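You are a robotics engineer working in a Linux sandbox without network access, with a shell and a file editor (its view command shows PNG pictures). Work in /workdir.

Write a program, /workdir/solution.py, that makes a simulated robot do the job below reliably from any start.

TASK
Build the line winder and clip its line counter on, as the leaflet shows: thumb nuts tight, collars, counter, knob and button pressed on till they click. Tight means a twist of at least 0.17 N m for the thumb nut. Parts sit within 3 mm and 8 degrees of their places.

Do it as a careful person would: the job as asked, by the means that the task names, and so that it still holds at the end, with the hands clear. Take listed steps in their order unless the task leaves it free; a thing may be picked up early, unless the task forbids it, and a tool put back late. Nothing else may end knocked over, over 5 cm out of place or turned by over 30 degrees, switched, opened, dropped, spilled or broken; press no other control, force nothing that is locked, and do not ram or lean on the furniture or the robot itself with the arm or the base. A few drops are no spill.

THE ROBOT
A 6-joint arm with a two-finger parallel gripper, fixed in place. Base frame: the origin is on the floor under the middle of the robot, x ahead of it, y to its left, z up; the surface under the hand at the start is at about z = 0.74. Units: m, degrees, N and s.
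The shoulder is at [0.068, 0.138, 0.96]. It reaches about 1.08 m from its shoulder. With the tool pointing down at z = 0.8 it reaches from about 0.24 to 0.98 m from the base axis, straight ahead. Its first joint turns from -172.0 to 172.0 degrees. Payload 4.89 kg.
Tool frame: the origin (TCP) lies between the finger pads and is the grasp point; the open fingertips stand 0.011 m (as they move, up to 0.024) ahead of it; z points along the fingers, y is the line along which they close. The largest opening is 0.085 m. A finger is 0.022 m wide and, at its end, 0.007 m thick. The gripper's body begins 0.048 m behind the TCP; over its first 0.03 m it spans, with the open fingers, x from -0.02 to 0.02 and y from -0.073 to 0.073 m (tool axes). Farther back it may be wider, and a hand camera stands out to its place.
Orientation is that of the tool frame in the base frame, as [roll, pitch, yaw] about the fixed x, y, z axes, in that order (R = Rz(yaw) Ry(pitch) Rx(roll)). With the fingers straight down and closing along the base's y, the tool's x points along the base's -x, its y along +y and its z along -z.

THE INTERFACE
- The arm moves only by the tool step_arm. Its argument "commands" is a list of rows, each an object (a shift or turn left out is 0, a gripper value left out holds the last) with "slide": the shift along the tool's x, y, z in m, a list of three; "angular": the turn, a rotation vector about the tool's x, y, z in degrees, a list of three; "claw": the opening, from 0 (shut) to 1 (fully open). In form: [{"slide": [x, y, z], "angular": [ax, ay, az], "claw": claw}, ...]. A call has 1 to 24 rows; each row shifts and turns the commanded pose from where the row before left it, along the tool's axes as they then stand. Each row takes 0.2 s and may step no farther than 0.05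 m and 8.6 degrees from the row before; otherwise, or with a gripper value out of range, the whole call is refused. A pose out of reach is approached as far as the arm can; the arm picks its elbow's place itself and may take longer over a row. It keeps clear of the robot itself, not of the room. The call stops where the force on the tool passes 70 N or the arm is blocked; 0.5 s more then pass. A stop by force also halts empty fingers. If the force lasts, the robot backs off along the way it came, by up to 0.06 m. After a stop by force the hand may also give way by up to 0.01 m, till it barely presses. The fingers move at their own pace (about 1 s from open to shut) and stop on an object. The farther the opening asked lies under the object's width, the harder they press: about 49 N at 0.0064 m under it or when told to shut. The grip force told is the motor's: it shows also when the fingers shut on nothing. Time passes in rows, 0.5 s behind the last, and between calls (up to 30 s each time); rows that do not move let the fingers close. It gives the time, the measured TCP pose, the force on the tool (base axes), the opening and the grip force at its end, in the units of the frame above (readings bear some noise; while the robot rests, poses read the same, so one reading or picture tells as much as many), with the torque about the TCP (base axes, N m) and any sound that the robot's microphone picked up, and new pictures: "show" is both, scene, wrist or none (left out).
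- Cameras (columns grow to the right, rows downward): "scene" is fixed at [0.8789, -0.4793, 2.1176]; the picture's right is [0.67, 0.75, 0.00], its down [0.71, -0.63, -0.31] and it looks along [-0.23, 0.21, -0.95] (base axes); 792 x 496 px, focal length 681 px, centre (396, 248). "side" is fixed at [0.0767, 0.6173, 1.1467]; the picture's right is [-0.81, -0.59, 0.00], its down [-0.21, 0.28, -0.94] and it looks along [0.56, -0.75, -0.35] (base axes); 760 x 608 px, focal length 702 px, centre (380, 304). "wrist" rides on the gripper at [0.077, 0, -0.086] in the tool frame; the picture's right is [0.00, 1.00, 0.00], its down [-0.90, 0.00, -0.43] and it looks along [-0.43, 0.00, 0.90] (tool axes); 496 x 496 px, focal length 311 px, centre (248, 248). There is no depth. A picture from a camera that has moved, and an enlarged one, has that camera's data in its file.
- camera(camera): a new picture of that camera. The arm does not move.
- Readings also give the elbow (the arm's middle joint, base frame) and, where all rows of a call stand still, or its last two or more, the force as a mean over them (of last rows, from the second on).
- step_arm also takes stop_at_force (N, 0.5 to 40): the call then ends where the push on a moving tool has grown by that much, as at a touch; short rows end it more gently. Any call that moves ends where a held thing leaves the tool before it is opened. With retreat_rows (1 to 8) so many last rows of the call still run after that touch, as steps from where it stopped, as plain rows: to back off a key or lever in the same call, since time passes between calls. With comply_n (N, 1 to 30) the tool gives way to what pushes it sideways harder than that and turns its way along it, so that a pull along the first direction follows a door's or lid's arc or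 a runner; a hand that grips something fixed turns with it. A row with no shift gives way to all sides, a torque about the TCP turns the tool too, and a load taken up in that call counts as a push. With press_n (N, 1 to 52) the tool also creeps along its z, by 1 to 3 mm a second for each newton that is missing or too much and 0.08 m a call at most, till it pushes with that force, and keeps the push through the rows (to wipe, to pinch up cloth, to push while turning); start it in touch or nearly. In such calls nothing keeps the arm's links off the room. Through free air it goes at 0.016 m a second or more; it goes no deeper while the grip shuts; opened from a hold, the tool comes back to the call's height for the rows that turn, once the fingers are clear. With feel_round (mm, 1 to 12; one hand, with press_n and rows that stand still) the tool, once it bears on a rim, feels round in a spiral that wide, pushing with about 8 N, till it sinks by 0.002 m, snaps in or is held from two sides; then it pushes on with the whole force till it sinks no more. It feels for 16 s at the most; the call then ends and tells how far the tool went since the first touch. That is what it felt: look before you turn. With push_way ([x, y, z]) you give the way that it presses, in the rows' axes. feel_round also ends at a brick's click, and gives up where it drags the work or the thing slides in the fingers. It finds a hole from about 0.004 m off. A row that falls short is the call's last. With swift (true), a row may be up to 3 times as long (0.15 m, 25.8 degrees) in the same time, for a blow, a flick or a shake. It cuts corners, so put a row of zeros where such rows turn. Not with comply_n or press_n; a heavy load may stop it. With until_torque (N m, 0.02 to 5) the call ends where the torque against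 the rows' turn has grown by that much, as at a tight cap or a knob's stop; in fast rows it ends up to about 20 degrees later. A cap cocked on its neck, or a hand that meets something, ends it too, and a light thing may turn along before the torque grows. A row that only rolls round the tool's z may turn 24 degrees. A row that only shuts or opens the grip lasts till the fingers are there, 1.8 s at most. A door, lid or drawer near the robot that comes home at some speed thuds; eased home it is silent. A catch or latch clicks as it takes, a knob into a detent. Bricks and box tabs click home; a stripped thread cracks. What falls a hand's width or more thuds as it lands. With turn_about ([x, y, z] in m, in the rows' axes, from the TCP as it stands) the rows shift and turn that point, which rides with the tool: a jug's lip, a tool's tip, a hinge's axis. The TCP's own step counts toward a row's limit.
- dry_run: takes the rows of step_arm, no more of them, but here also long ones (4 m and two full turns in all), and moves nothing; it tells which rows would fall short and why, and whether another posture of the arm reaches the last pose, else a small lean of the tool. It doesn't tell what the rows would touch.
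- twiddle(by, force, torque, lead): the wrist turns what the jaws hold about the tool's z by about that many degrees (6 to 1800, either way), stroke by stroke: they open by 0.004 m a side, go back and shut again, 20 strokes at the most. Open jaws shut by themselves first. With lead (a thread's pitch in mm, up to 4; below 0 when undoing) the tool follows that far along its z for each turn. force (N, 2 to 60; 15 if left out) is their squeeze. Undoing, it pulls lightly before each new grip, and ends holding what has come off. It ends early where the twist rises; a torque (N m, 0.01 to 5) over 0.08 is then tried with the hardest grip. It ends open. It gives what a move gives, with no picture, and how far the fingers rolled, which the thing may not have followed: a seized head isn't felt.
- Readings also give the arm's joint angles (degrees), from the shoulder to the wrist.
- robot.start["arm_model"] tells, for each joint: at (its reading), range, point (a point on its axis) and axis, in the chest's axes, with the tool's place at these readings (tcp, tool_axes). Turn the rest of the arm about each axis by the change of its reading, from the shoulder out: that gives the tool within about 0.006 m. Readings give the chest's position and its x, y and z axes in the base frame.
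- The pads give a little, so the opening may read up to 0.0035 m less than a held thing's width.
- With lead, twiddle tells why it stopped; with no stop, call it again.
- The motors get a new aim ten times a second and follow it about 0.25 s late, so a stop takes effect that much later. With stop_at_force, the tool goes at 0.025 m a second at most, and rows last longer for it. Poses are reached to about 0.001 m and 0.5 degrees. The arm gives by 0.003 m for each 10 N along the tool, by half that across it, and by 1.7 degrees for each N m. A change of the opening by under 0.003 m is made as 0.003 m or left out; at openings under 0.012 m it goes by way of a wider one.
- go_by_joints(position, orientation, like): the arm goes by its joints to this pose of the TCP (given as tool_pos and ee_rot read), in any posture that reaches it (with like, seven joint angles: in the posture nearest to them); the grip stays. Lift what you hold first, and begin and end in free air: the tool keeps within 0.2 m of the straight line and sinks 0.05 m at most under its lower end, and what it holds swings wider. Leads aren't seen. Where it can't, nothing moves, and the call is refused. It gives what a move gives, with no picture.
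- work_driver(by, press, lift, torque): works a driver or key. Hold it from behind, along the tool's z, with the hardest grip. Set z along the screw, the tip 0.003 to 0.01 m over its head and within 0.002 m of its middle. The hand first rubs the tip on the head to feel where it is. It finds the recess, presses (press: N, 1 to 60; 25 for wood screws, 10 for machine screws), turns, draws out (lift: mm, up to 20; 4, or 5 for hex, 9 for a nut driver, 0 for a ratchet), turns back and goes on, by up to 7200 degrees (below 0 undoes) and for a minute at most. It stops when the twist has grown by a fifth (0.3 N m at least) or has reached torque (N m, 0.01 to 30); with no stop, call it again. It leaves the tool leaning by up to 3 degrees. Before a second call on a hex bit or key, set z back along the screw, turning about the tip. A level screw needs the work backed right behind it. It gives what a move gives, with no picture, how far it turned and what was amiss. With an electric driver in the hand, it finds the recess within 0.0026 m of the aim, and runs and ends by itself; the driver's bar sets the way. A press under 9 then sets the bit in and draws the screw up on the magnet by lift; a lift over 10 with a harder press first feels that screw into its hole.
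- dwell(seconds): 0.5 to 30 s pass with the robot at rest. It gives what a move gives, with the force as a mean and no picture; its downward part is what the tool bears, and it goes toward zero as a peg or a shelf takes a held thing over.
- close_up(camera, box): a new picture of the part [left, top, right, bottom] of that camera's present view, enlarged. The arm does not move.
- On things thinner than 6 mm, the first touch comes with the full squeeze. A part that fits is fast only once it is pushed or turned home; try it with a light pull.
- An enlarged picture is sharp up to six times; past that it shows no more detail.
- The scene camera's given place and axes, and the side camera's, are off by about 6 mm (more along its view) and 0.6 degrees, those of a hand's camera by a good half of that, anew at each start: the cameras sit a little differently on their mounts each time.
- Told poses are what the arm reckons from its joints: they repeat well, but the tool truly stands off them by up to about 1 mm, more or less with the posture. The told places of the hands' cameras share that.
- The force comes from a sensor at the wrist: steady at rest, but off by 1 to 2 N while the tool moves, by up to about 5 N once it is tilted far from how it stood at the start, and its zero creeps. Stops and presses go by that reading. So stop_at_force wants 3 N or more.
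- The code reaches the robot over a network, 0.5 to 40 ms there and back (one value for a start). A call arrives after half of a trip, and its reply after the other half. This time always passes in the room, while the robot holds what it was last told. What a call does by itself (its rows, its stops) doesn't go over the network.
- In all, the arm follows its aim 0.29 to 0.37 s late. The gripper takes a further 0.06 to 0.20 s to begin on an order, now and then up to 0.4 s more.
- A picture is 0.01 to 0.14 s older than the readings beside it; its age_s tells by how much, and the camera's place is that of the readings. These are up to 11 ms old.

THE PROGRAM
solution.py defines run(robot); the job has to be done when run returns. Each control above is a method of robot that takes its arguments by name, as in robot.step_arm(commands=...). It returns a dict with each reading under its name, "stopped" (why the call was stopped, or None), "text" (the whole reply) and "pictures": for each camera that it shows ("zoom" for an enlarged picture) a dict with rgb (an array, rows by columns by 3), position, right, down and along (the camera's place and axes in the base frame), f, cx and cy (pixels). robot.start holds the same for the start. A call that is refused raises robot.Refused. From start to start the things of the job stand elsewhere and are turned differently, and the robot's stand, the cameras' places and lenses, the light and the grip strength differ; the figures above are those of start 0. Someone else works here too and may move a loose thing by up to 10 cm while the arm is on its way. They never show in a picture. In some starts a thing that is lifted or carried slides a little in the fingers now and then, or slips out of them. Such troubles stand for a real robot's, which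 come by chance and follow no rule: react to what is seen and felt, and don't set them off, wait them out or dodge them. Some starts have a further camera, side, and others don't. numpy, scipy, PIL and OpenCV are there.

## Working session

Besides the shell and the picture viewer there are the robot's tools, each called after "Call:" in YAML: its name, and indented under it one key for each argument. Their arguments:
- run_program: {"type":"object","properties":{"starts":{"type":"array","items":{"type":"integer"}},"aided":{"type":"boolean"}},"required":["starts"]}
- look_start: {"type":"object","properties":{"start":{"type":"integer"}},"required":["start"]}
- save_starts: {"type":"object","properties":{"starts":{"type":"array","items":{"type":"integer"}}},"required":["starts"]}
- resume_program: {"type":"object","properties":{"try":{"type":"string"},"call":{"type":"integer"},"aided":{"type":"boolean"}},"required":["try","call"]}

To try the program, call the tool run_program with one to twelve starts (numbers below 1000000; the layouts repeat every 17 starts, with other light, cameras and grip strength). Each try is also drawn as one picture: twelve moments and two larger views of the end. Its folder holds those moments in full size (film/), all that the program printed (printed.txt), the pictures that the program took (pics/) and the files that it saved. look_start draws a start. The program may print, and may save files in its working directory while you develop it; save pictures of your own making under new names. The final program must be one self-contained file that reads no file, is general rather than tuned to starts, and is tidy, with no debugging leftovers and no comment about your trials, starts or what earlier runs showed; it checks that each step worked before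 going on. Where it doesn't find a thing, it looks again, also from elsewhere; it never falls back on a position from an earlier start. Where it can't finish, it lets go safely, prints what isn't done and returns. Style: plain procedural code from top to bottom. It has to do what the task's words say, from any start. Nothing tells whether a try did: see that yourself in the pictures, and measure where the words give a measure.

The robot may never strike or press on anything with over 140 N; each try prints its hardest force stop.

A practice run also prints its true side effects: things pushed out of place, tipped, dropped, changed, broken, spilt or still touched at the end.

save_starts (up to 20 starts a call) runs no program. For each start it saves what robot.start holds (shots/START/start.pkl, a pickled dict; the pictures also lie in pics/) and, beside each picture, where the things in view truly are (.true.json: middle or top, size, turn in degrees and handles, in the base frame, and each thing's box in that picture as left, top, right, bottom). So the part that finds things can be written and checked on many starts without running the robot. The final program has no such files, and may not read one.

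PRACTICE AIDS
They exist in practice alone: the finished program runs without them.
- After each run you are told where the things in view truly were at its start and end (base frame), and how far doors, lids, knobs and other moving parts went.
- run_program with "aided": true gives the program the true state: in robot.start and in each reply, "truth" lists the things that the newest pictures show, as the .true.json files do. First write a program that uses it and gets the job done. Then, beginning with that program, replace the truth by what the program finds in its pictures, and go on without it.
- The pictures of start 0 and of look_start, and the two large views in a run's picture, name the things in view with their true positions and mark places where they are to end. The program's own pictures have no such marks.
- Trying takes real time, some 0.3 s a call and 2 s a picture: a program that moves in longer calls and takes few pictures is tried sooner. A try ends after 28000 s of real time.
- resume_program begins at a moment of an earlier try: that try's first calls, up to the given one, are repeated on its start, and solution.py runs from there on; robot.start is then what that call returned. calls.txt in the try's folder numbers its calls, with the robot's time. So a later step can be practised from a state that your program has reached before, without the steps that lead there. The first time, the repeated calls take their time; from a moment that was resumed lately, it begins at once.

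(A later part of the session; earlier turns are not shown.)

Call:
run_program:
  starts: [114,116,122,125]

```text
start 114: the program ran to its end; ended at 1387 s after 783 calls; force stops 0; side effects: none; picture: runs/029_start114/film.png
truly, at the start (base frame, m): axle upright middle [0.498, 0.588, 0.777], turned 122.0 degrees; brake hub middle [0.955, 0.041, 0.768], turned 45.0 degrees; felt washer middle [0.989, 0.007, 0.764], turned 45.0 degrees; braid spool middle [0.885, 0.076, 0.79], turned 45.0 degrees; brass spacer middle [0.904, -0.005, 0.756], turned 45.0 degrees; drive disc middle [0.368, 0.347, 0.769], turned -45.0 degrees; empty take-up spool middle [0.324, 0.434, 0.773], turned -45.0 degrees; counter rail middle [0.729, -0.008, 0.752], turned 118.0 degrees; counter shoe middle [0.563, 0.072, 0.751], turned 87.0 degrees; line guide middle [0.41, 0.455, 0.779], turned -45.0 degrees; tool block middle [0.31, 0.304, 0.747], turned -161.0 degrees; axle collar middle [0.94, -0.04, 0.759], turned 45.0 degrees; shaft collar middle [0.405, 0.384, 0.757], turned -45.0 degrees; clip-on line counter middle [0.644, -0.03, 0.758], turned -41.0 degrees; thumb nut middle [0.405, 0.082, 0.747], turned -164.0 degrees; thumb nut middle [0.746, 0.129, 0.747], turned -85.0 degrees
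truly, at the end (base frame, m): axle upright middle [0.637, 0.271, 0.787], turned -137.0 degrees; brake hub middle [0.61, 0.298, 0.807], turned 45.0 degrees; felt washer middle [0.617, 0.291, 0.807], turned -135.0 degrees; braid spool middle [0.639, 0.269, 0.807], turned 45.0 degrees; brass spacer middle [0.664, 0.244, 0.807], turned 45.0 degrees; drive disc middle [0.516, 0.339, 0.787], turned -45.0 degrees; empty take-up spool middle [0.493, 0.317, 0.787], turned -45.0 degrees; counter rail middle [0.608, 0.169, 0.762], turned 135.0 degrees; counter shoe middle [0.603, 0.163, 0.775], turned -45.0 degrees; line guide middle [0.513, 0.256, 0.783], turned -45.0 degrees; tool block middle [0.571, 0.394, 0.819], turned 135.0 degrees; axle collar middle [0.677, 0.231, 0.808], turned 45.0 degrees; shaft collar middle [0.469, 0.292, 0.788], turned -45.0 degrees; clip-on line counter middle [0.609, 0.169, 0.804], turned -44.0 degrees; thumb nut middle [0.561, 0.267, 0.765], turned -134.0 degrees; thumb nut middle [0.646, 0.132, 0.771], turned -92.0 degrees
mounted 20

start 116: the program ran to its end; ended at 1342 s after 712 calls; force stops 0; side effects: none; picture: runs/029_start116/film.png
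truly, at the start (base frame, m): axle upright middle [0.41, 0.701, 0.777], turned 136.0 degrees; brake hub middle [0.919, 0.218, 0.768], turned 45.0 degrees; felt washer middle [0.953, 0.184, 0.764], turned 45.0 degrees; braid spool middle [0.85, 0.253, 0.79], turned 45.0 degrees; brass spacer middle [0.869, 0.172, 0.756], turned 45.0 degrees; drive disc middle [0.333, 0.524, 0.769], turned -45.0 degrees; empty take-up spool middle [0.288, 0.611, 0.773], turned -45.0 degrees; counter rail middle [0.589, 0.194, 0.752], turned 99.0 degrees; counter shoe middle [0.815, 0.112, 0.751], turned -15.0 degrees; line guide middle [0.375, 0.632, 0.779], turned -45.0 degrees; tool block middle [0.35, 0.428, 0.747], turned 126.0 degrees; axle collar middle [0.904, 0.137, 0.759], turned 45.0 degrees; shaft collar middle [0.37, 0.561, 0.757], turned -45.0 degrees; clip-on line counter middle [0.746, 0.071, 0.758], turned 149.0 degrees; thumb nut middle [0.398, 0.285, 0.747], turned -104.0 degrees; thumb nut middle [0.719, 0.31, 0.747], turned 3.0 degrees
truly, at the end (base frame, m): axle upright middle [0.602, 0.449, 0.787], turned 146.0 degrees; brake hub middle [0.574, 0.476, 0.807], turned 45.0 degrees; felt washer middle [0.581, 0.469, 0.807], turned 45.0 degrees; braid spool middle [0.603, 0.447, 0.807], turned 45.0 degrees; brass spacer middle [0.629, 0.422, 0.807], turned 45.0 degrees; drive disc middle [0.481, 0.516, 0.787], turned -45.0 degrees; empty take-up spool middle [0.458, 0.493, 0.787], turned -45.0 degrees; counter rail middle [0.574, 0.347, 0.762], turned 135.0 degrees; counter shoe middle [0.569, 0.341, 0.775], turned -45.0 degrees; line guide middle [0.478, 0.433, 0.783], turned -45.0 degrees; tool block middle [0.535, 0.571, 0.819], turned -45.0 degrees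; axle collar middle [0.641, 0.409, 0.808], turned 45.0 degrees; shaft collar middle [0.433, 0.469, 0.788], turned -45.0 degrees; clip-on line counter middle [0.574, 0.347, 0.804], turned -45.0 degrees; thumb nut middle [0.526, 0.444, 0.765], turned -97.0 degrees; thumb nut middle [0.535, 0.384, 0.771], turned 24.0 degrees
mounted 20

start 122: the program ran to its end; ended at 1279 s after 710 calls; force stops 0; side effects: none; picture: runs/029_start122/film.png
truly, at the start (base frame, m): axle upright middle [0.363, 0.6, 0.777], turned 138.0 degrees; brake hub middle [0.884, 0.112, 0.768], turned 45.0 degrees; felt washer middle [0.918, 0.078, 0.764], turned 45.0 degrees; braid spool middle [0.815, 0.147, 0.79], turned 45.0 degrees; brass spacer middle [0.834, 0.066, 0.756], turned 45.0 degrees; drive disc middle [0.298, 0.418, 0.769], turned -45.0 degrees; empty take-up spool middle [0.253, 0.505, 0.773], turned -45.0 degrees; counter rail middle [0.539, 0.075, 0.752], turned -10.0 degrees; counter shoe middle [0.867, 0.358, 0.751], turned -58.0 degrees; line guide middle [0.339, 0.526, 0.779], turned -45.0 degrees; tool block middle [0.493, 0.549, 0.747], turned 78.0 degrees; axle collar middle [0.869, 0.031, 0.759], turned 45.0 degrees; shaft collar middle [0.334, 0.455, 0.757], turned -45.0 degrees; clip-on line counter middle [0.751, 0.051, 0.758], turned -174.0 degrees; thumb nut middle [0.237, 0.252, 0.747], turned -170.0 degrees; thumb nut middle [0.341, 0.298, 0.747], turned 89.0 degrees
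truly, at the end (base frame, m): axle upright middle [0.567, 0.342, 0.787], turned -155.0 degrees; brake hub middle [0.539, 0.369, 0.807], turned 45.0 degrees; felt washer middle [0.546, 0.362, 0.807], turned 45.0 degrees; braid spool middle [0.568, 0.34, 0.807], turned 45.0 degrees; brass spacer middle [0.594, 0.315, 0.807], turned 45.0 degrees; drive disc middle [0.445, 0.41, 0.788], turned -45.0 degrees; empty take-up spool middle [0.423, 0.387, 0.787], turned -45.0 degrees; counter rail middle [0.538, 0.24, 0.762], turned -45.0 degrees; counter shoe middle [0.533, 0.235, 0.775], turned -45.0 degrees; line guide middle [0.442, 0.327, 0.783], turned -45.0 degrees; tool block middle [0.5, 0.464, 0.819], turned -45.0 degrees; axle collar middle [0.606, 0.303, 0.808], turned 45.0 degrees; shaft collar middle [0.398, 0.363, 0.788], turned -45.0 degrees; clip-on line counter middle [0.539, 0.241, 0.804], turned -45.0 degrees; thumb nut middle [0.491, 0.338, 0.765], turned 168.0 degrees; thumb nut middle [0.5, 0.278, 0.771], turned 81.0 degrees
mounted 20

start 125: the program ran to its end; ended at 1204 s after 614 calls; force stops 0; side effects: none; picture: runs/029_start125/film.png
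truly, at the start (base frame, m): axle upright middle [0.538, 0.77, 0.777], turned 130.0 degrees; brake hub middle [0.99, 0.218, 0.768], turned 45.0 degrees; felt washer middle [1.024, 0.184, 0.764], turned 45.0 degrees; braid spool middle [0.921, 0.253, 0.79], turned 45.0 degrees; brass spacer middle [0.94, 0.172, 0.756], turned 45.0 degrees; drive disc middle [0.404, 0.524, 0.769], turned -45.0 degrees; empty take-up spool middle [0.359, 0.611, 0.773], turned -45.0 degrees; counter rail middle [0.624, 0.102, 0.752], turned -31.0 degrees; counter shoe middle [1.009, 0.393, 0.751], turned 74.0 degrees; line guide middle [0.445, 0.632, 0.779], turned -45.0 degrees; tool block middle [0.459, 0.298, 0.747], turned -88.0 degrees; axle collar middle [0.975, 0.137, 0.759], turned 45.0 degrees; shaft collar middle [0.44, 0.561, 0.757], turned -45.0 degrees; clip-on line counter middle [0.749, 0.132, 0.758], turned -10.0 degrees; thumb nut middle [0.861, 0.334, 0.747], turned 138.0 degrees; thumb nut middle [0.715, 0.255, 0.747], turned -21.0 degrees
truly, at the end (base frame, m): axle upright middle [0.673, 0.448, 0.787], turned -149.0 degrees; brake hub middle [0.645, 0.476, 0.808], turned -135.0 degrees; felt washer middle [0.652, 0.468, 0.807], turned -135.0 degrees; braid spool middle [0.675, 0.447, 0.807], turned 45.0 degrees; brass spacer middle [0.7, 0.421, 0.807], turned 45.0 degrees; drive disc middle [0.552, 0.516, 0.788], turned -45.0 degrees; empty take-up spool middle [0.529, 0.494, 0.787], turned -45.0 degrees; counter rail middle [0.644, 0.346, 0.762], turned -45.0 degrees; counter shoe middle [1.009, 0.393, 0.751], turned 74.0 degrees; line guide middle [0.445, 0.632, 0.779], turned -45.0 degrees; tool block middle [0.459, 0.298, 0.747], turned -88.0 degrees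; axle collar middle [0.712, 0.409, 0.808], turned -135.0 degrees; shaft collar middle [0.504, 0.469, 0.788], turned -45.0 degrees; clip-on line counter middle [0.749, 0.132, 0.758], turned -10.0 degrees; thumb nut middle [0.606, 0.384, 0.771], turned -72.0 degrees; thumb nut middle [0.681, 0.309, 0.771], turned -24.0 degrees
STUCK the counter shoe can't be got out of where it lies
mounted 14
```

```bash
cd /workdir && for s in 114 116 122 125; do echo "== $s"; grep -n "tight\|loose\|snug\|LOST\|STUCK" runs/029_start$s/say.txt | cut -c1-220; grep -c -i "crack" runs/029_start$s/log.txt; done; echo; tail -30 runs/029_start125/say.txt | cut -c1-200
```

```text
== 114
49:[136]    snug stopped in row 17: the torque grew by the amount asked; the commanded pose is now the measured one [-0.07, -0.19, -0.12]
50:[145]    tight [0.17 0.14 0.27 0.33] [ 0.3 -0.1  0.6]
82:[221]    snug stopped in row 18: the torque grew by the amount asked; the commanded pose is now the measured one [0.14, 0.07, -0.12]
83:[230]    tight [0.16 0.18 0.18 0.26 0.33] [0.4 0.2 0.5]
215:[557]    snug stopped in row 6: the torque grew by the amount asked; the commanded pose is now the measured one [0.02, 0.06, -0.2]
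216:[566]    tight [0.25 0.2  0.26] [-1.5 -2.   1.1]
236:[615]    snug stopped in row 7: the torque grew by the amount asked; the commanded pose is now the measured one [0.06, 0.09, -0.14]
237:[624]    tight [0.18 0.23 0.25 0.24] [0.8 0.2 0.7]
0
== 116
52:[141]    snug stopped in row 7: the torque grew by the amount asked; the commanded pose is now the measured one [-0.02, -0.15, -0.14]
53:[149]    tight [0.21 0.26 0.3 ] [-0.5 -0.5 -0.1]
86:[217]    snug stopped in row 15: the torque grew by the amount asked; the commanded pose is now the measured one [0.0, -0.06, 0.01]
87:[225]    tight [0.17 0.22 0.19 0.29] [-1.  -0.4 -0.4]
194:[485]    snug stopped in row 5: the torque grew by the amount asked; the commanded pose is now the measured one [0.06, -0.07, -0.04]
195:[496]    tight [0.04 0.15 0.18 0.24 0.25 0.26] [-0.4 -0.4  0. ]
214:[541]    snug stopped in row 6: the torque grew by the amount asked; the commanded pose is now the measured one [-0.06, -0.09, -0.11]
215:[551]    tight [0.19 0.2  0.27 0.36] [-0.6 -0.5  0.1]
0
== 122
49:[138]    snug stopped in row 19: the torque grew by the amount asked; the commanded pose is now the measured one [-0.09, -0.08, 0.06]
50:[144]    tight [0.28] [-0.6  0.5  0.9]
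78:[208]    snug stopped in row 23: the torque grew by the amount asked; the commanded pose is now the measured one [-0.03, -0.1, 0.02]
79:[214]    tight [0.31] [ 0.  -0.1  0.2]
184:[477]    snug stopped in row 5: the torque grew by the amount asked; the commanded pose is now the measured one [-0.09, -0.05, -0.04]
185:[491]    tight [0.1  0.15 0.19 0.25 0.2  0.15 0.14 0.25] [3.  2.2 0.6]
205:[541]    snug stopped in row 7: the torque grew by the amount asked; the commanded pose is now the measured one [-0.07, -0.12, -0.1]
206:[552]    tight [0.11 0.17 0.2  0.25 0.25] [1.4 3.5 0.1]
0
== 125
62:[156]    snug stopped in row 7: the torque grew by the amount asked; the commanded pose is now the measured one [0.04, 0.0, 0.01]
63:[162]    tight [0.36] [ 0.3 -0.3 -0.1]
94:[233]    snug stopped in row 22: the torque grew by the amount asked; the commanded pose is now the measured one [-0.18, -0.13, -0.12]
95:[245]    loose [0.07 0.18 0.22 0.18 0.14 0.18 0.25] [0.7 0.6 0.4]
96:[249]    tight [0.29] [ 0.7  0.8 -0.3]
184:[473] LOST thumb nut 3 time: 884.5 tool_pos: [0.8608, 0.3339, 0.7947] ee_rot: [179.9, 0.2, -165.2] force: [0.5, 1.0, -1.0] ft_torque: [-0.12, 0.06, -0.01] grip_width: 0.0 grasp_force: 15.4 joint angles: [13.7, 63.6, 
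214:[548]    snug stopped in row 7: the torque grew by the amount asked; the commanded pose is now the measured one [0.02, 0.16, -0.34]
215:[555]    tight [0.25 0.34] [2.9 2.8 1.7]
235:[599]    snug stopped in row 6: the torque grew by the amount asked; the commanded pose is now the measured one [-0.05, 0.05, -0.08]
236:[609]    tight [0.08 0.13 0.18 0.22 0.28] [ 2.8  3.4 -1.1]
239:[613] STUCK the counter shoe can't be got out of where it lies
0

[541]    turn 1.8 240.0
[543]    turn 1.1 240.0
[545]    turn 0.5 240.0
[547]    turn -0.2 240.0
[548]    snug stopped in row 7: the torque grew by the amount asked; the commanded pose is now the measured one [0.02, 0.16, -0.34]
[555]    tight [0.25 0.34] [2.9 2.8 1.7]
[559] seated thumb nut 3 fit 0.68 [ 0.54 -0.88  0.84] [-0.26  0.31  0.  ]
[559] DONE thumb nut 3 1054.4 cpu 97
[562] locate thumb nut 4 fit 0.73 [ 0.67  2.14 -0.02] [-0.01  0.01 -0.  ]
[565] gripped thumb nut 4 23.9 23.6 [ 0.9  0.1 -0.6] 42.7
[568] in hand thumb nut 4 fit 0.75 [ 0.   -0.34  0.03] [-0.02  0.34 -0.  ]
[569] host thumb nut 4 fit 0.92 [-0.65 -0.14  0.35] [-0.02  0.02  0.13]
[572] try 0 0 in 4.52 [-0.35  0.06 -6.48] [0.05 0.13 0.  ] [ 1.8  0.9 -1. ]
[573]    slide stop 5.18 [ 0.  -0.5  1.2]
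[575]    slid 5.18 [1.3 0.6 0.2]
[582]    turn 4.5 240.0
[584]    turn 3.9 240.0
[586]    turn 3.2 240.0
[588]    turn 2.6 240.0
[590]    turn 2.0 240.0
[592]    turn 1.3 240.0
[594]    turn 0.7 240.0
[596]    turn 0.0 240.0
[597]    turn -0.6 240.0
[598]    turn -1.3 240.0
[599]    snug stopped in row 6: the torque grew by the amount asked; the commanded pose is now the measured one [-0.05, 0.05, -0.08]
[609]    tight [0.08 0.13 0.18 0.22 0.28] [ 2.8  3.4 -1.1]
[613] seated thumb nut 4 fit 0.75 [0.34 0.16 0.67] [-0.05 -0.11  0.  ]
[613] DONE thumb nut 4 1172.4 cpu 104
[613] STUCK the counter shoe can't be got out of where it lies
```

View /workdir/runs/029_start125/film.png

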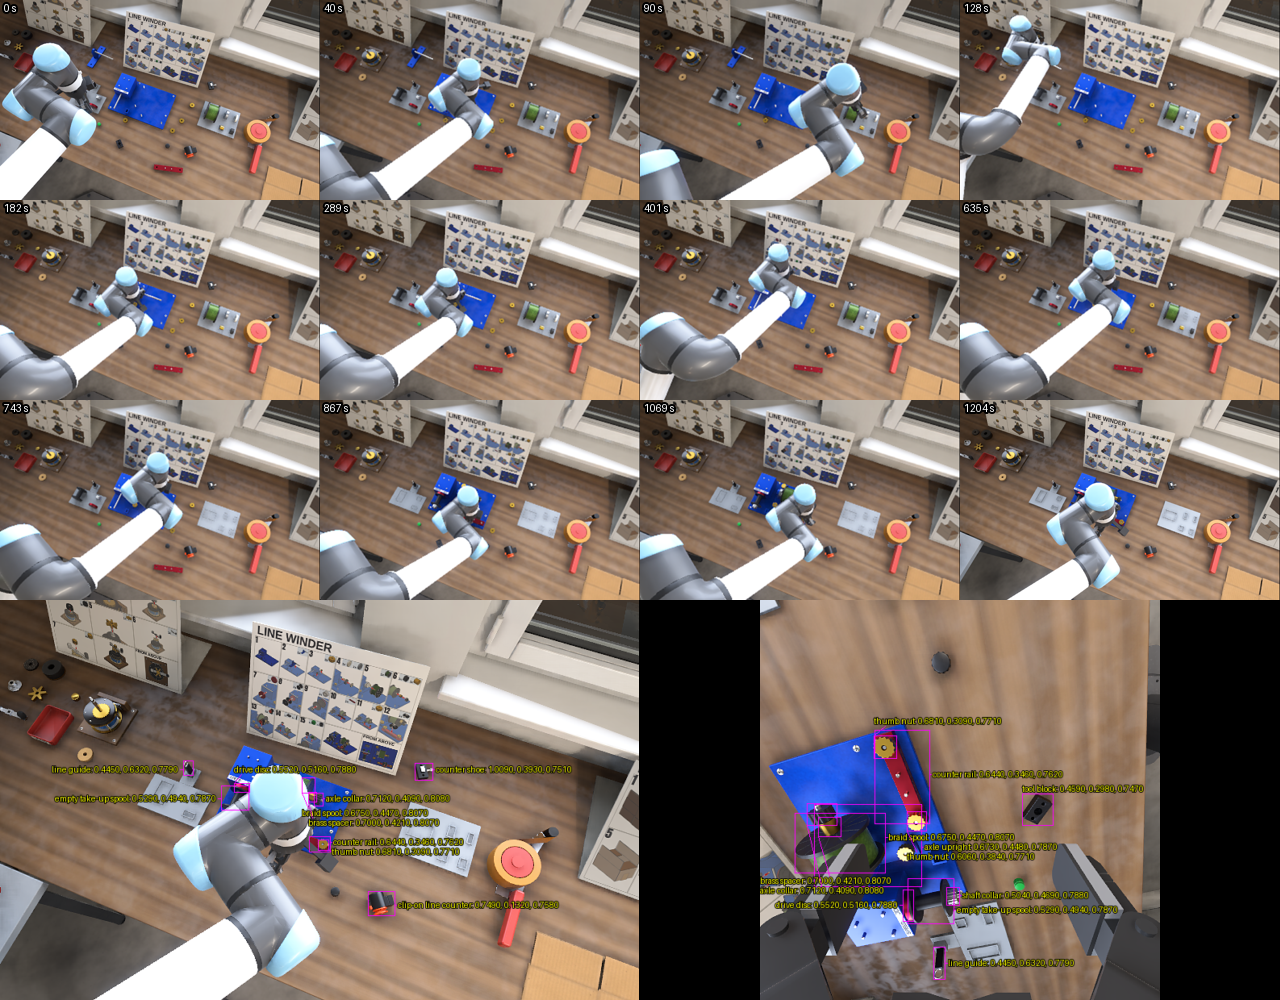

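```bash
cd /workdir && cat src/g_grip.py src/c_arm.py
```

```text
# ---------------------------------------------------------------- gripping

# Where the pads may pinch a part: the middle between them, the axis they close along, the width there,
# and how far past that middle the fingertips should reach.
PINCHES = {
    "axle upright": [((0, 0, 48), X, 31.7, 14), ((0, -60, 57.9), X, 7.8, 7), ((0, -25, 57.9), Z, 7.8, 7)]
                    + [((x, 0, 3.9), axis, width, 7) for x in (-42, 42) for axis, width in ((Y, 35.6), (Z, 7.8))],
    "thumb nut": [((0, 0, 10), X, 23.6, 7.5), ((0, 0, 7.2), Z, 14.5, 4.5)],
    "brake hub": [((0, 0, 0), X, 43.7, 13), ((0, 0, 12), Y, 11.5, 4.5)],
    "felt washer": [((0, 0, 0), X, 35.4, 11)],
    "braid spool": [((0, y, 0), X, 74, 14) for y in (0, 14, -14)] + [((0, 0, 30), Y, 53.8, 7)],
    "brass spacer": [((0, 0, 0), X, 19.7, 5), ((0, 0, 2), Y, 17.5, 4.5)],
    "axle collar": [((0, 0, 0), X, 26.8, 8), ((0, 0, 5), Y, 13.8, 4.5)],
    "drive disc": [((0, 0, 0), X, 45.5, 13), ((0, 0, 12), Y, 9.8, 4.5)],
    "take-up spool": [((0, 0, 0), X, 21.9, 13), ((0, 25, 0), X, 55.2, 8), ((0, 0, 16), Y, 53.8, 7)],
    "shaft collar": [((0, 0, 0), X, 22.8, 6), ((0, 0, 3), Y, 13.9, 4.5)],
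    "counter rail": [((0, y, 8), X, 21.7, 6) for y in (0, 20, -20, 40, -40, 58, -58)]
                    + [((x, y, 6.8), Z, 13.6, 3) for x in (8, -8) for y in (30, -30, 55, -55)],
    "counter shoe": [((0, 0, 6.5), Y, 41.7, 4.5), ((0, 0, 18), Y, 15.6, 5), ((0, 0, 18), X, 9.6, 5),
                     ((0, 16, 6.5), X, 25.7, 4.5), ((0, -16, 6.5), X, 25.7, 4.5), ((0, 0, 10.6), Z, 21.3, 3)],
    "line counter": [((5, 0, 33), Y, 35.6, 12), ((0.2, 0, 33), X, 48.6, 12)],
    "tool block": [((0, 0, 8), X, 23.7, 6), ((0, 0, 8), Y, 37.7, 6), ((0, 0, 6.85), Z, 13.7, 1.5)],
    "line guide": [((0, 0, z), axis, width, depth) for z in (34, 22, 10) for axis, width, depth in ((Y, 7.9, 11), (X, 13.8, 8))],
    "speed knob": [((0, 0, 8), X, 21.2, 5.5), ((0, 0, 8.2), Z, 16.4, 3)],
    "jog button": [((0, 0, 6.5), X, 16.3, 4.5), ((0, 0, 6), Z, 12.1, 3)],
}
RINGS = ("brake hub", "felt washer", "braid spool", "brass spacer", "axle collar", "drive disc", "take-up spool",
         "shaft collar")
ROUND = ("thumb nut", "speed knob", "jog button")
STEEP = -0.52  # the most that the tool's z may rise


@functools.cache
def alike(name):
    """The turns that leave a part looking the same."""
    if name in RINGS:
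        return np.array([turn(Z, half) @ turn(Y, angle) for half in (0, 180) for angle in range(0, 360, 15)])
    step = 15 if kind_of(name) in ROUND else 180 if name in ("counter rail", "tool block", "line guide") else 360
    return np.array([turn(Z, angle) for angle in range(0, 360, step)])


@functools.cache
def surface_of(name):
    return skin(model_of(name), 40 if name in RACKED else 4)


@functools.cache
def grips(name):
    """Ways to hold a part: (its pose in the tool's frame, its width, how much less firm it is than the best)."""
    ways = []
    for rank, (middle, closing, width, deepest) in enumerate(PINCHES[kind_of(name)]):
        depths = [deepest] + [depth for depth in (10, 7, 4.5, 3, 1.5) if depth < deepest]
        spins = closing[1] and name in RINGS or closing[2] and kind_of(name) in ROUND
        tilts = [0] if spins else range(-90, 91, 15) if name in RINGS else range(-165, 181, 15)
        for tilt, side, depth, aside in itertools.product(tilts, (1, -1), depths, (0, 4, -4, 7, -7, 9.5, -9.5)):
            pointing = carry(turn(closing, tilt), X if closing[2] else -Z)
            hand = frame(middle, np.cross(side * closing, pointing), pointing) @ shift(aside, 0, depth - tip_length(width))
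            ways.append((inv(hand), width, 20 * np.sqrt(rank) + 40 / depth + aside ** 2 / 6))
    return ways


def ranked(name, poses, lean=0):
    """The grips that suit a part at all the poses, firm ones with an upright tool first. The pads may lean against it."""
    ways = []
    for grip, width, cost in grips(name):
        middle = shift(0, 0, tip_length(width) - 6)
        grip = middle @ turn(X, lean) @ inv(middle) @ grip
        rises = np.array([(pose[2, :3] @ alike(name)[:, :3, :3] @ grip[2, :3]).min() for pose in poses])
        if rises.max() < STEEP:
            slants = np.degrees(np.arccos(np.minimum(-rises, 1)))
            ways.append((cost + (slants / 4 + slants ** 2 / 400).sum(), grip, width + abs(lean) / 6))
    return [way[1:] for way in sorted(ways, key=lambda way: way[0])]


def gap_for(width):
    return min(OPEN, width + 7)


def strain(pose):
    return angle_between(pose[:3, 2], -Z) + abs(posture(pose)[1]) / 40


def stances(name, pose, grip, width):
    """The tool poses within reach that have the part at a pose, the most upright and least rolled first."""
    tools = pose @ alike(name) @ inv(grip)
    tools = tools[tools[:, 2, 2] < STEEP]
    tools = tools[(tools[:, 2, :3] @ hand_points(width).T).min(1) + tools[:, 2, 3] > state["bench"] + 1]
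    return sorted((pose for pose in tools if reachable(pose, 2)), key=strain)


def fits(name, pose, width, back):
    """Whether the hand has room at a tool pose, shut and open, and can draw back from there by the given steps."""
    return (room(pose, gap_for(width), (name,)) > 1 and room(pose, width, (name,)) > 1
            and all(reachable(moved(pose, step)) and room(moved(pose, step), gap_for(width), (name,)) > 1 for step in back))


def holdable(name, grip, width):
    """Whether nothing but the pads touches the part."""
    points = carry(inv(grip), hand_points(width))
    return distance_to(shape_of(name), points).min() > -0.8


def was_balked(pose):
    """Whether the hand has tried about this pose before, in vain."""
    return any(apart(pose, other)[0] < 2.5 and apart(pose, other)[1] < 10 for other in state["balked"])


def pick_pose(name, grip, width):
    """A tool pose that has a grip on a part where it lies."""
    for pose in stances(name, things[name], grip, width):
        if not was_balked(pose) and fits(name, pose, width, (-25 * pose[:3, 2], -60 * pose[:3, 2], 30 * Z)):
            return pose
    return None


def shorts(name):
    """How far before the seat the hand may stop: a ring can be pushed the rest of the way."""
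    return (0, 3, 6, 9, 12, 15, 20) if name in RINGS else (0,)


def seat_pose(name, seat, way, run_in, grip, width):
    """A tool pose that has the part at its seat."""
    back = (-way * run_in / 2, -way * (run_in + 10), 25 * Z)
    for short, pose in itertools.product(shorts(name), stances(name, seat, grip, width)):
        if short <= max(0, run_in - 7) and fits(name, moved(pose, -way * short), width, back):
            return pose
    return None


def plan_grip(name, seat, way, run_in):
    """The plainest grip that suits the part both where it lies and at its seat."""
    for grip, width in ranked(name, [things[name], seat]):
        if (pick := pick_pose(name, grip, width)) is not None and holdable(name, grip, width):
            if (place := seat_pose(name, seat, way, run_in, grip, width)) is not None:
                return grip, width, pick, place
    return None


def free_places():
    """Places on the bench in front of the base, those with the most room first."""
    places = [carry(things["base"], (x, y, 0)) for x in (-200, -260) for y in range(-360, 241, 50)]
    others = bodies((state["held"],))

    def merit(place):
        nearest = min(distance_to(shape, carry(inv(pose), [place + 5 * Z]))[0] for pose, shape in others)
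        return min(nearest, 120) - abs(norm((place - state["arm"]["root"])[:2]) - 520) / 8

    return sorted(places, key=merit, reverse=True)


def tilt_of(name, pose):
    """How far a part is from its own way up."""
    return min(angle_between((pose @ same)[:3, 2], Z) for same in alike(name))


def rests(name):
    """The ways to set a part down, the most upright first."""
    return sorted((rest for rest, _ in resting(name) if not 1 < tilt_of(name, rest) < 75), key=lambda rest: round(tilt_of(name, rest)))


def release(name, rest, grip, width):
    """How to hold the tool over the origin so that the part, let go, comes to a given rest; at need it tips the last bit."""
    points = carry(grip, surface_of(name))
    centre = carry(grip, balance_of(shape_of(name)))
    down = max(alike(name)[:, :3, :3] @ -rest[2, :3] @ grip[:3, :3].T, key=lambda one: one[2])
    axis, slant = unit(np.cross(down, Z) + 1e-6 * X), angle_between(down, Z)
    if abs(down[1]) > 0.8 and tilt_of(name, rest) > 1:
        return None  # it would lie on a finger, and only its foot is wide enough to slide off that
    for tip in (0, 12, 24, 36):
        way, further = carry(turn(axis, tip), down), carry(turn(axis, tip + 10), down)
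        if tip and ((points - centre) @ further).max() <= ((points - centre) @ way).max():
            break
        foot = (points @ way).max()
        fingers = max((hand_points(width) @ way).max(), (hand_points(gap_for(width)) @ way).max()) + 1.5
        if slant - tip < 56 and fingers - foot < 5:
            pose = turn(X, 180) @ turn(axis, slant - tip)
            return moved(pose, (0, 0, max(foot, fingers)) - carry(pose, centre) * (1, 1, 0))
    return None


def rest_pose(name, rest, grip, width, place):
    """A tool pose at which to let go of the part over a place, so that it comes to a given rest."""
    if (over := release(name, rest, grip, width)) is None:
        return None
    poses = sorted((shift(*place) @ turn(Z, yaw) @ over for yaw in range(0, 360, 30)), key=strain)
    return next((pose for pose in poses if reachable(pose, 4) and fits(name, pose, width, (-40 * pose[:3, 2], 30 * Z))), None)


def plan_aside(name):
    """The grip that takes a part to a free place and leaves it most upright; at need its pads lean against the part."""
    place = free_places()[0]
    for lean in (0, 10, -10, 20, -20):
        ways = ranked(name, [things[name]], lean)
        picks = functools.cache(lambda n: pick_pose(name, *ways[n]))
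        for rest, (n, (grip, width)) in itertools.product(rests(name), enumerate(ways)):
            if (release(name, rest, grip, width) is not None and picks(n) is not None
                    and holdable(name, grip, width + abs(lean) / 4) and rest_pose(name, rest, grip, width, place) is not None):
                return grip, width, picks(n)
    return None


def ways_out(name):
    """The headings and lengths by which a cramped part can slide, those that give it the most room first."""
    points = carry(things[name], surface_of(name))
    points = points[points[:, 2] > points[:, 2].min() + 3]
    least, ways = min(0, clearance(points, (name,))) - 1.5, []
    for heading, length in itertools.product(range(0, 360, 15), (25, 45, 70)):
        step = carry(turn(Z, heading), length * X)
        if all(clearance(points + step * n / 6, (name,)) > least for n in range(1, 7)):
            ways.append((length / 25 - clearance(points + step + 25 * Z, (name,)), heading, length))
    return [way[1:] for way in sorted(ways)]


def poses_behind(name, way):
    """Tool poses with the shut fingertips just behind a part, to push it along a way; the most upright first."""
    shape, levels = shape_of(name), carry(things[name], surface_of(name))[:, 2]
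    foot, tall = np.r_[carry(things[name], balance_of(shape))[:2], levels.min()], np.ptp(levels)
    for slant, heading, roll in itertools.product((0, 20, 40, 55), range(0, 360, 30), range(0, 360, 90)):
        turned = turn(Z, heading) @ turn(Y, 180 - slant) @ turn(Z, roll)
        points = carry(turned, hand_points(0))
        low = points[:, 2].min()
        tip, points = points[points[:, 2] < low + 4].mean(0), points[points[:, 2] < low + tall + 2]
        if turned[:3, 2] @ way > -0.3 and (slant or heading < 90):
            for aside, height in itertools.product((0, 5, -5), (3, min(tall - 4, 9.5), tall - 5)):
                place = foot + aside * np.cross(way, Z) - (tip[0], tip[1], low - height)
                while (gap := distance_to(shape, carry(inv(things[name]), points + place)).min()) < 1.5:
                    place -= way * (2 - gap)
                pose = moved(turned, place)
                if not was_balked(pose) and all(reachable(one, 2) and room(one, 0) > 1
                                                for one in (pose @ shift(0, 0, -back) for back in (0, 20, 45))):
                    yield pose


def plan_shove(name):
    """A stroke of the shut fingers that slides a cramped part out: the tool pose behind the part, and the step."""
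    behind = functools.cache(lambda heading: list(poses_behind(name, carry(turn(Z, heading), X))))
    for heading, length in ways_out(name):
        step = carry(turn(Z, heading), length * X)
        for pose in behind(heading):
            if all(reachable(one, 2) and room(one, 0, (name,)) > 1 for one in (moved(pose, step * n / 8) for n in range(8, 0, -1))):
                return pose, step
    raise Stuck(f"the {name} can't be got out of where it lies")
# ---------------------------------------------------------------- the arm and the hand

OPEN = 85.0
CAMERA = frame((77, 0, -86), Y, (-0.4306, 0, 0.9025))  # the hand camera in the tool's frame
state = {}   # the robot, its last reply, the commanded pose, what the hand holds, the calibration
things = {}  # name -> pose of all that has been found


def kind_of(name):
    return name.rstrip(" 0123456789")


def shape_of(name):
    return SHAPES[kind_of(name)]


def bodies(but=()):
    return [(pose, shape_of(name)) for name, pose in things.items() if name not in but]


def tip_length(opening):
    """How far the fingertips stand ahead of the TCP: the fingers swing forward as they close."""
    return float(np.sqrt(57.5 ** 2 - (opening / 2 - 5.7) ** 2) - 33)


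def hand_bodies(opening):
    """The fingers with their links, the gripper's body and the camera, in the tool's frame."""
    tip, half = tip_length(opening), opening / 2
    swing = np.radians(46) * (1 - opening / OPEN)
    knuckle = (30.6 + 31.5 * np.cos(swing) + 3.8 * np.sin(swing), -83.5 + 31.5 * np.sin(swing) - 3.8 * np.cos(swing))
    links = [((13.2, -77.5), (half + 7.5, tip - 44.5), 39), ((half + 7.5, tip - 44.5), (half + 25.5, tip - 51), 28),
             ((half + 25.5, tip - 51), knuckle, 28)]
    fingers, rest = [], []
    for side in (-1, 1):
        fingers.append((np.eye(4), [box((0, side * (half + 3.6), tip - 19), (22, 7.2, 38)),
                                    box((0, side * (half + 10), tip - 21), (16, 6, 34))]))
        for (y0, z0), (y1, z1), width in links:
            a, b = np.array([0, side * y0, z0]), np.array([0, side * y1, z1])
            rest.append((frame((a + b) / 2, X, unit(b - a)), [box((0, 0, 0), (width, 12, norm(b - a) + 10))]))
    rest.append((np.eye(4), [box((0, 0, -76), (40, 84, 42)), rod((0, 0, -155), 78, 120),
                             box((-48, 0, -103), (22, 28, 40)), box((55, 0, -101), (40, 22, 16))]))
    rest.append((CAMERA, [box((0, 0, -16), (30, 30, 30))]))
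    return fingers + rest


def hand_points(opening):
    key = round(opening)
    if key not in state["hands"]:
        state["hands"][key] = np.vstack([carry(pose, skin(shape, 4.5 if n < 2 else 11))
                                         for n, (pose, shape) in enumerate(hand_bodies(key))])
    return state["hands"][key]


def measure_arm(start):
    """The arm's dimensions, from the points and axes of its joints."""
    model = start["arm_model"]
    point, across = np.array(model["point"]) * 1000, np.array(model["axis"][1])
    flat = point - np.outer((point - point[0]) @ across, across)
    state["arm"] = dict(root=np.array(start["chest position"]) * 1000 + point[0],
                        side=(point[6] - point[0]) @ across, upper=norm(flat[3] - flat[1]),
                        fore=norm(flat[4] - flat[3]), wrist=norm(flat[6, :2] - flat[4, :2]),
                        hand=(flat[4, 2] - model["tcp"][2] * 1000))


def posture(pose):
    """How the arm, elbow up, stands for a tool pose: the elbow's bend, the wrist's roll, points along its links,
    the upper arm's rise."""
    arm, z = state["arm"], pose[:3, 2]
    wrist = pose[:3, 3] - arm["hand"] * z - arm["root"]
    heading = np.arctan2(wrist[1], wrist[0]) - np.arcsin(min(1.0, arm["side"] / max(norm(wrist[:2]), 1.0)))
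    out = np.array([np.cos(heading), np.sin(heading), 0])
    across = np.array([-out[1], out[0], 0])
    link = unit(np.cross(z, across))
    joint = wrist - arm["wrist"] * link - arm["side"] * across
    span = norm(joint)
    bend = np.arccos(np.clip((span ** 2 - arm["upper"] ** 2 - arm["fore"] ** 2) / (2 * arm["upper"] * arm["fore"]), -1, 1))
    rise = np.arctan2(joint[2], joint @ out) + np.arctan2(arm["fore"] * np.sin(bend), arm["upper"] + arm["fore"] * np.cos(bend))
    elbow = arm["upper"] * (np.cos(rise) * out + np.sin(rise) * Z)
    chain = [wrist + 50 * z, wrist, wrist - 50 * link, wrist - arm["wrist"] * link, joint + 60 * across, joint]
    chain += [joint + (elbow - joint) * part for part in (0.2, 0.4, 0.6)]
    roll = np.degrees(np.arctan2(np.cross(-link, pose[:3, 0]) @ z, -link @ pose[:3, 0]))
    return np.degrees(bend), roll, np.array(chain) + arm["root"], np.degrees(rise)


def reachable(pose, spare=0.0):
    bend, roll, _, rise = posture(pose)
    return 10 + spare <= bend <= 157 - spare / 4 and abs(roll) <= 166 - spare and rise <= 101 - spare and pose[2, 2] < -0.4


def rolled(position, pointing, roll):
    """The tool pose at a position, pointing a given way, with the wrist at a given roll."""
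    pose = frame(position, unit(np.cross(Y, pointing)), unit(pointing))
    return pose @ turn(Z, roll - posture(pose)[1])


def outward(position):
    return unit((np.asarray(position) - state["arm"]["root"]) * (1, 1, 0))


def clearance(points, but=(), far=40.0):
    """The least distance of the points from the bench and from the things on it."""
    least = min(far, points[:, 2].min() - state["bench"])
    for pose, shape in bodies(but):
        local = carry(inv(pose), points)
        low, high = bounds(shape)
        near = local[((local > low - far) & (local < high + far)).all(1)]
        if len(near):
            least = min(least, distance_to(shape, near).min())
    return least


def room(pose, opening, but=(), load=None):
    """The clearance of the hand, the arm's links and a load (points in the tool's frame) at a tool pose."""
    points = hand_points(opening) if load is None else np.vstack([hand_points(opening), load])
    return min(clearance(carry(pose, points), but), clearance(posture(pose)[2], but, 105) - 65)


def drive(rows, **options):
    """Run rows on the arm, and listen for a click. Tells why the call was stopped, if it was."""
    reply = state["reply"] = state["robot"].step_arm(commands=rows, **options)
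    state["clicked"] = state["clicked"] or any(sound in reply["text"] for sound in ("snap", "click"))
    if state["held"] and ("left the tool" in str(reply["stopped"]) or opening() < state["width"] - 4):
        state["aim"] = tool()
        raise Lost
    return reply["stopped"] or "out of reach" in reply["text"] and "out of reach"


def tool():
    reply = state["reply"]
    pose = shift(*np.array(reply["tool_pos"]) * 1000)
    pose[:3, :3] = Rotation.from_euler("xyz", reply["ee_rot"], degrees=True).as_matrix()
    return pose


def opening():
    return state["reply"]["grip_width"] * 1000


def force():
    return np.array(state["reply"]["force"])


def follow(poses, stride=45.0, **options):
    """Lead the commanded pose through the given ones. Tells whether the arm got through without a stop."""
    rows, start = [], state["aim"]
    for pose in poses:
        step = inv(state["aim"]) @ pose
        swing = rotation_of(step)
        count = int(max(1, np.ceil(norm(step[:3, 3]) / stride), np.ceil(norm(swing) / 8.3)))
        rows += [{"slide": (turn(swing, -n / count)[:3, :3] @ step[:3, 3] / count / 1000).tolist(),
                  "angular": (swing / count).tolist()} for n in range(count)]
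        state["aim"] = pose
    for first in range(0, len(rows), 24):
        if drive(rows[first:first + 24], **options):
            line = unit(poses[-1][:3, 3] - start[:3, 3])
            straight = len(poses) == 1 and apart(start, poses[0])[1] < 0.01
            state["aim"] = moved(start, line * ((tool() - start)[:3, 3] @ line)) if straight else tool()
            return False
    return True


def settle(goal):
    """Go to a pose in free air. The arm lands within half of its smallest step; any more is corrected."""
    for _ in range(3):
        if max(apart(state["aim"], goal)) > 0.01 and not follow([goal], stride=20):
            raise Blocked("the arm was stopped")
        off = inv(tool()) @ goal
        if np.abs(off[:3, 3]).max() < 0.65 and np.abs(rotation_of(off)).max() < 0.35:
            return
        state["aim"] = tool() @ shift(*np.clip(off[:3, 3], -0.3, 0.3)) @ turn(np.clip(rotation_of(off), -0.15, 0.15))


def set_fingers(width):
    drive([{"claw": float(np.clip(width / OPEN, 0, 1))}])


def blend(start, end):
    """Poses on an arc about the arm's first joint, with the wrist rolling within its range."""
    root = state["arm"]["root"]
    ends = []
    for pose in (start, end):
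        x, y, z = pose[:3, 3] - root
        heading = np.degrees(np.arctan2(y, x))
        ends.append(np.r_[heading, np.hypot(x, y), z, posture(pose)[1], turn(Z, -heading)[:3, :3] @ pose[:3, 2]])
    change = np.abs(ends[1] - ends[0])
    count = int(max(1, np.ceil(max(apart(start, end)[0] / 35, (change[0] + change[3]) / 7.5, norm(change[4:]) * 9))))
    poses = []
    for part in np.arange(1, count) / count:
        heading, radius, z, roll, *pointing = ends[0] + part * (ends[1] - ends[0])
        swing = turn(Z, heading)
        poses.append(rolled(root + carry(swing, (radius, 0, z)), carry(swing, pointing), roll))
    return poses + [end]


def raised(pose, height, inward):
    """The pose lifted to a height over the bench and drawn in, or pushed out, until the arm reaches it."""
    position = np.r_[pose[:2, 3], max(pose[2, 3], state["bench"] + height)]
    roll = np.clip(posture(pose)[1], -165, 165)
    if norm((position - state["arm"]["root"])[:2]) > 450:
        position = position - inward * outward(position)
    for _ in range(40):
        lifted = rolled(position, pose[:3, 2], roll)
        bend, _, _, rise = posture(lifted)
        if 20 <= bend <= 152 and rise < 100:
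            break
        position = position + outward(position) * (10 if bend > 90 else -10)
    return lifted


def joined(stops):
    return [pose for a, b in zip(stops, stops[1:]) if max(apart(a, b)) > 0.01 for pose in blend(a, b)] or stops[-1:]


def low_way(stops, room_at):
    """Stops on a way that rises only as far as what lies under it demands."""
    def at(pose, height):
        return moved(pose, (height - pose[2, 3]) * Z)

    poses, lowest = [stops[0], *joined(stops)], min(stops[0][2, 3], stops[-1][2, 3])
    needs = [poses[0][2, 3], *[lowest] * (len(poses) - 2), poses[-1][2, 3]]
    for n in range(1, len(poses) - 1):
        while (lack := 20 - room_at(at(poses[n], needs[n]))) > 0 and needs[n] < lowest + 220:
            needs[n] += max(8, lack)
    return [poses[0], *(at(pose, max(needs[max(n - 1, 0):n + 2])) for n, pose in enumerate(poses)), poses[-1]]


def low_ways(start, end, room_at):
    """Ways to carry a part: straight or round what stands between, the lowest first."""
    poses, across = blend(start, end), unit(np.cross(end[:3, 3] - start[:3, 3], Z))
    ways = [low_way([start, end], room_at)]
    for aside in (70, -70, 130, -130) if len(poses) > 4 else ():
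        bends = [moved(poses[n], aside * across) for n in (len(poses) // 6, -1 - len(poses) // 5)]
        if all(beyond_stops(bend[:3, 3]) < 40 for bend in bends):
            ways.append(low_way([start, *bends, end], room_at))
    return sorted(ways, key=lambda stops: sum(stop[2, 3] - min(start[2, 3], end[2, 3]) + 20 for stop in stops))


def high_ways(start, end):
    """Ever higher ways over what stands between, then ways that step aside before they rise or after they sink."""
    for height, inward in ((90, 0), (130, 0), (170, 0), (230, 0), (230, 90), (320, 0), (320, 150)):
        yield [start, raised(start, height, inward), raised(end, height, inward), end]
    for heading in range(0, 360, 45):
        step = carry(turn(Z, heading), (70, 0, 15))
        for first, last in ((moved(start, step), end), (start, moved(end, step))):
            yield [start, first, raised(first, 230, 0), raised(last, 230, 0), last, end]


def route(start, end):
    """Poses on the first way between two tool poses that keeps clear; else on the roomiest."""
    but, load = (), None
    if state["held"]:
        but, load = (state["held"],), carry(state["grip"], skin(shape_of(state["held"]), 9))

    def room_at(pose):
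        return room(pose, opening(), but, load)

    wanted = min(15 if state["held"] else 25, room_at(start) - 3, room_at(end) - 3)
    short = [[start, end]] if apart(start, end)[0] < 120 else []
    best = min(3, wanted), None
    for stops in itertools.chain(short, low_ways(start, end, room_at) if state["held"] else [], high_ways(start, end)):
        poses = joined(stops)
        if all(reachable(pose, -3) for pose in poses) and (least := min(map(room_at, poses))) >= best[0]:
            best = least, poses
            if least >= wanted:
                break
    if best[1] is None:
        raise Blocked("there is no clear way for the hand")
    return best[1]


def travel(end):
    """Take the hand to a pose; if it is stopped on its way, try once more from higher up."""
    stride = 19 if state["held"] else 45
    if not follow(route(state["aim"], end), stride):
        follow([moved(state["aim"], 40 * Z)], 10)
        if not follow(route(state["aim"], end), stride / 2):
            raise Blocked("the arm was stopped on its way")
    if apart(tool(), end)[0] > 1.5 or apart(tool(), end)[1] > 0.8:
        settle(end)
```

```bash
cd /workdir && ls runs/029_start125/ | head -50; cat dev/o27.py; cat dev/o25.py | head -40; grep -n "shoe" runs/029_start125/say.txt; grep -n "leaflet" runs/029_start125/say.txt
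```

```text
calls.txt
ck_0026_cal.pkl
ck_0062_axle_upright.pkl
ck_0097_thumb_nut_1.pkl
ck_0166_thumb_nut_2.pkl
ck_0253_brake_hub.pkl
ck_0274_felt_washer.pkl
ck_0303_braid_spool.pkl
ck_0321_brass_spacer.pkl
ck_0351_axle_collar.pkl
ck_0372_drive_disc.pkl
ck_0397_take-up_spool.pkl
ck_0415_shaft_collar.pkl
ck_0443_counter_rail.pkl
ck_0464_thumb_nut_3.pkl
ck_0559_thumb_nut_4.pkl
ck_0613_counter_shoe.pkl
film
film.png
log.txt
ov
pics
printed.txt
say.txt
solution.py
views
from lay import *
import time,glob,re
for a in sys.argv[1:]:
    r,s,c=a.split(':'); d=f'/workdir/runs/{r}_start{s}'
    class Rb: start=pickle.load(open(f'/workdir/shots/{int(s)%17}/start.pkl','rb'))
    restore(Rb,[f for f in sorted(glob.glob(d+'/ck_*')) if int(f.split('ck_')[1][:4])<int(c)][-1])
    l=[l for l in open(d+'/say.txt') if l.startswith(f'[{c}] made out')][0]
    name=l.split('made out ')[1].split(' fit')[0]; v=[float(x) for x in re.findall(r'-?\d+\.\d*',l.split(' fit')[1])][1:]
    things[name]=things['base']@shift(*v[:3])@turn(v[3:]); t=time.time()
    try:
        p,st=plan_shove(name); B=things['base'][:3,:3]
        print(a,name,v[:3],'step',np.round(st@B),'point',np.round(p[:3,2]@B,2),'tip',np.round(carry(inv(things['base'])@p,(0,0,tip_length(0)))),f'{time.time()-t:.0f}s',flush=True)
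    except Stuck: print(a,name,v[:3],'FAIL',f'{time.time()-t:.0f}s',flush=True)
from lay import *
for k in range(17):
    layout(k,0); out=[]
    for name,host,seat,way,run_in in STEPS:
        seat, way = things[host] @ seat, things[host][:3, :3] @ way
        points = np.vstack([carry(moved(seat, -way * back), surface_of(name)) for back in np.arange(0, run_in + 15, 8)])
        for o in loose():
            if o!=name and (d:=distance_to(shape_of(o), carry(inv(things[o]), points)).min())<30: out.append(f'{name}/{o}:{d:.0f}')
        things[name]=seat; state['mounted'].append(name)
    print(k,'; '.join(out))
7:[34] identify counter shoe fit 0.04 [176.48 316.51  -0.21] [  0.02  -0.01 -83.2 ]
10:[37] identify counter shoe fit 0.03 [223.86 334.51  -0.2 ] [  0.02   0.01 -91.95]
12:[42] identify counter shoe fit 0.04 [ -83.69 -105.88    9.67] [ -0.02  -0.01 150.66]
15:[45] identify counter shoe fit 0.40 [167.6  159.11  -0.21] [   0.01    0.02 -176.63]
239:[613] STUCK the counter shoe can't be got out of where it lies
1:[4] leaflet  fit 0.93 [170.22 -11.11   0.  ] [-0.19 28.63  0.76]
```

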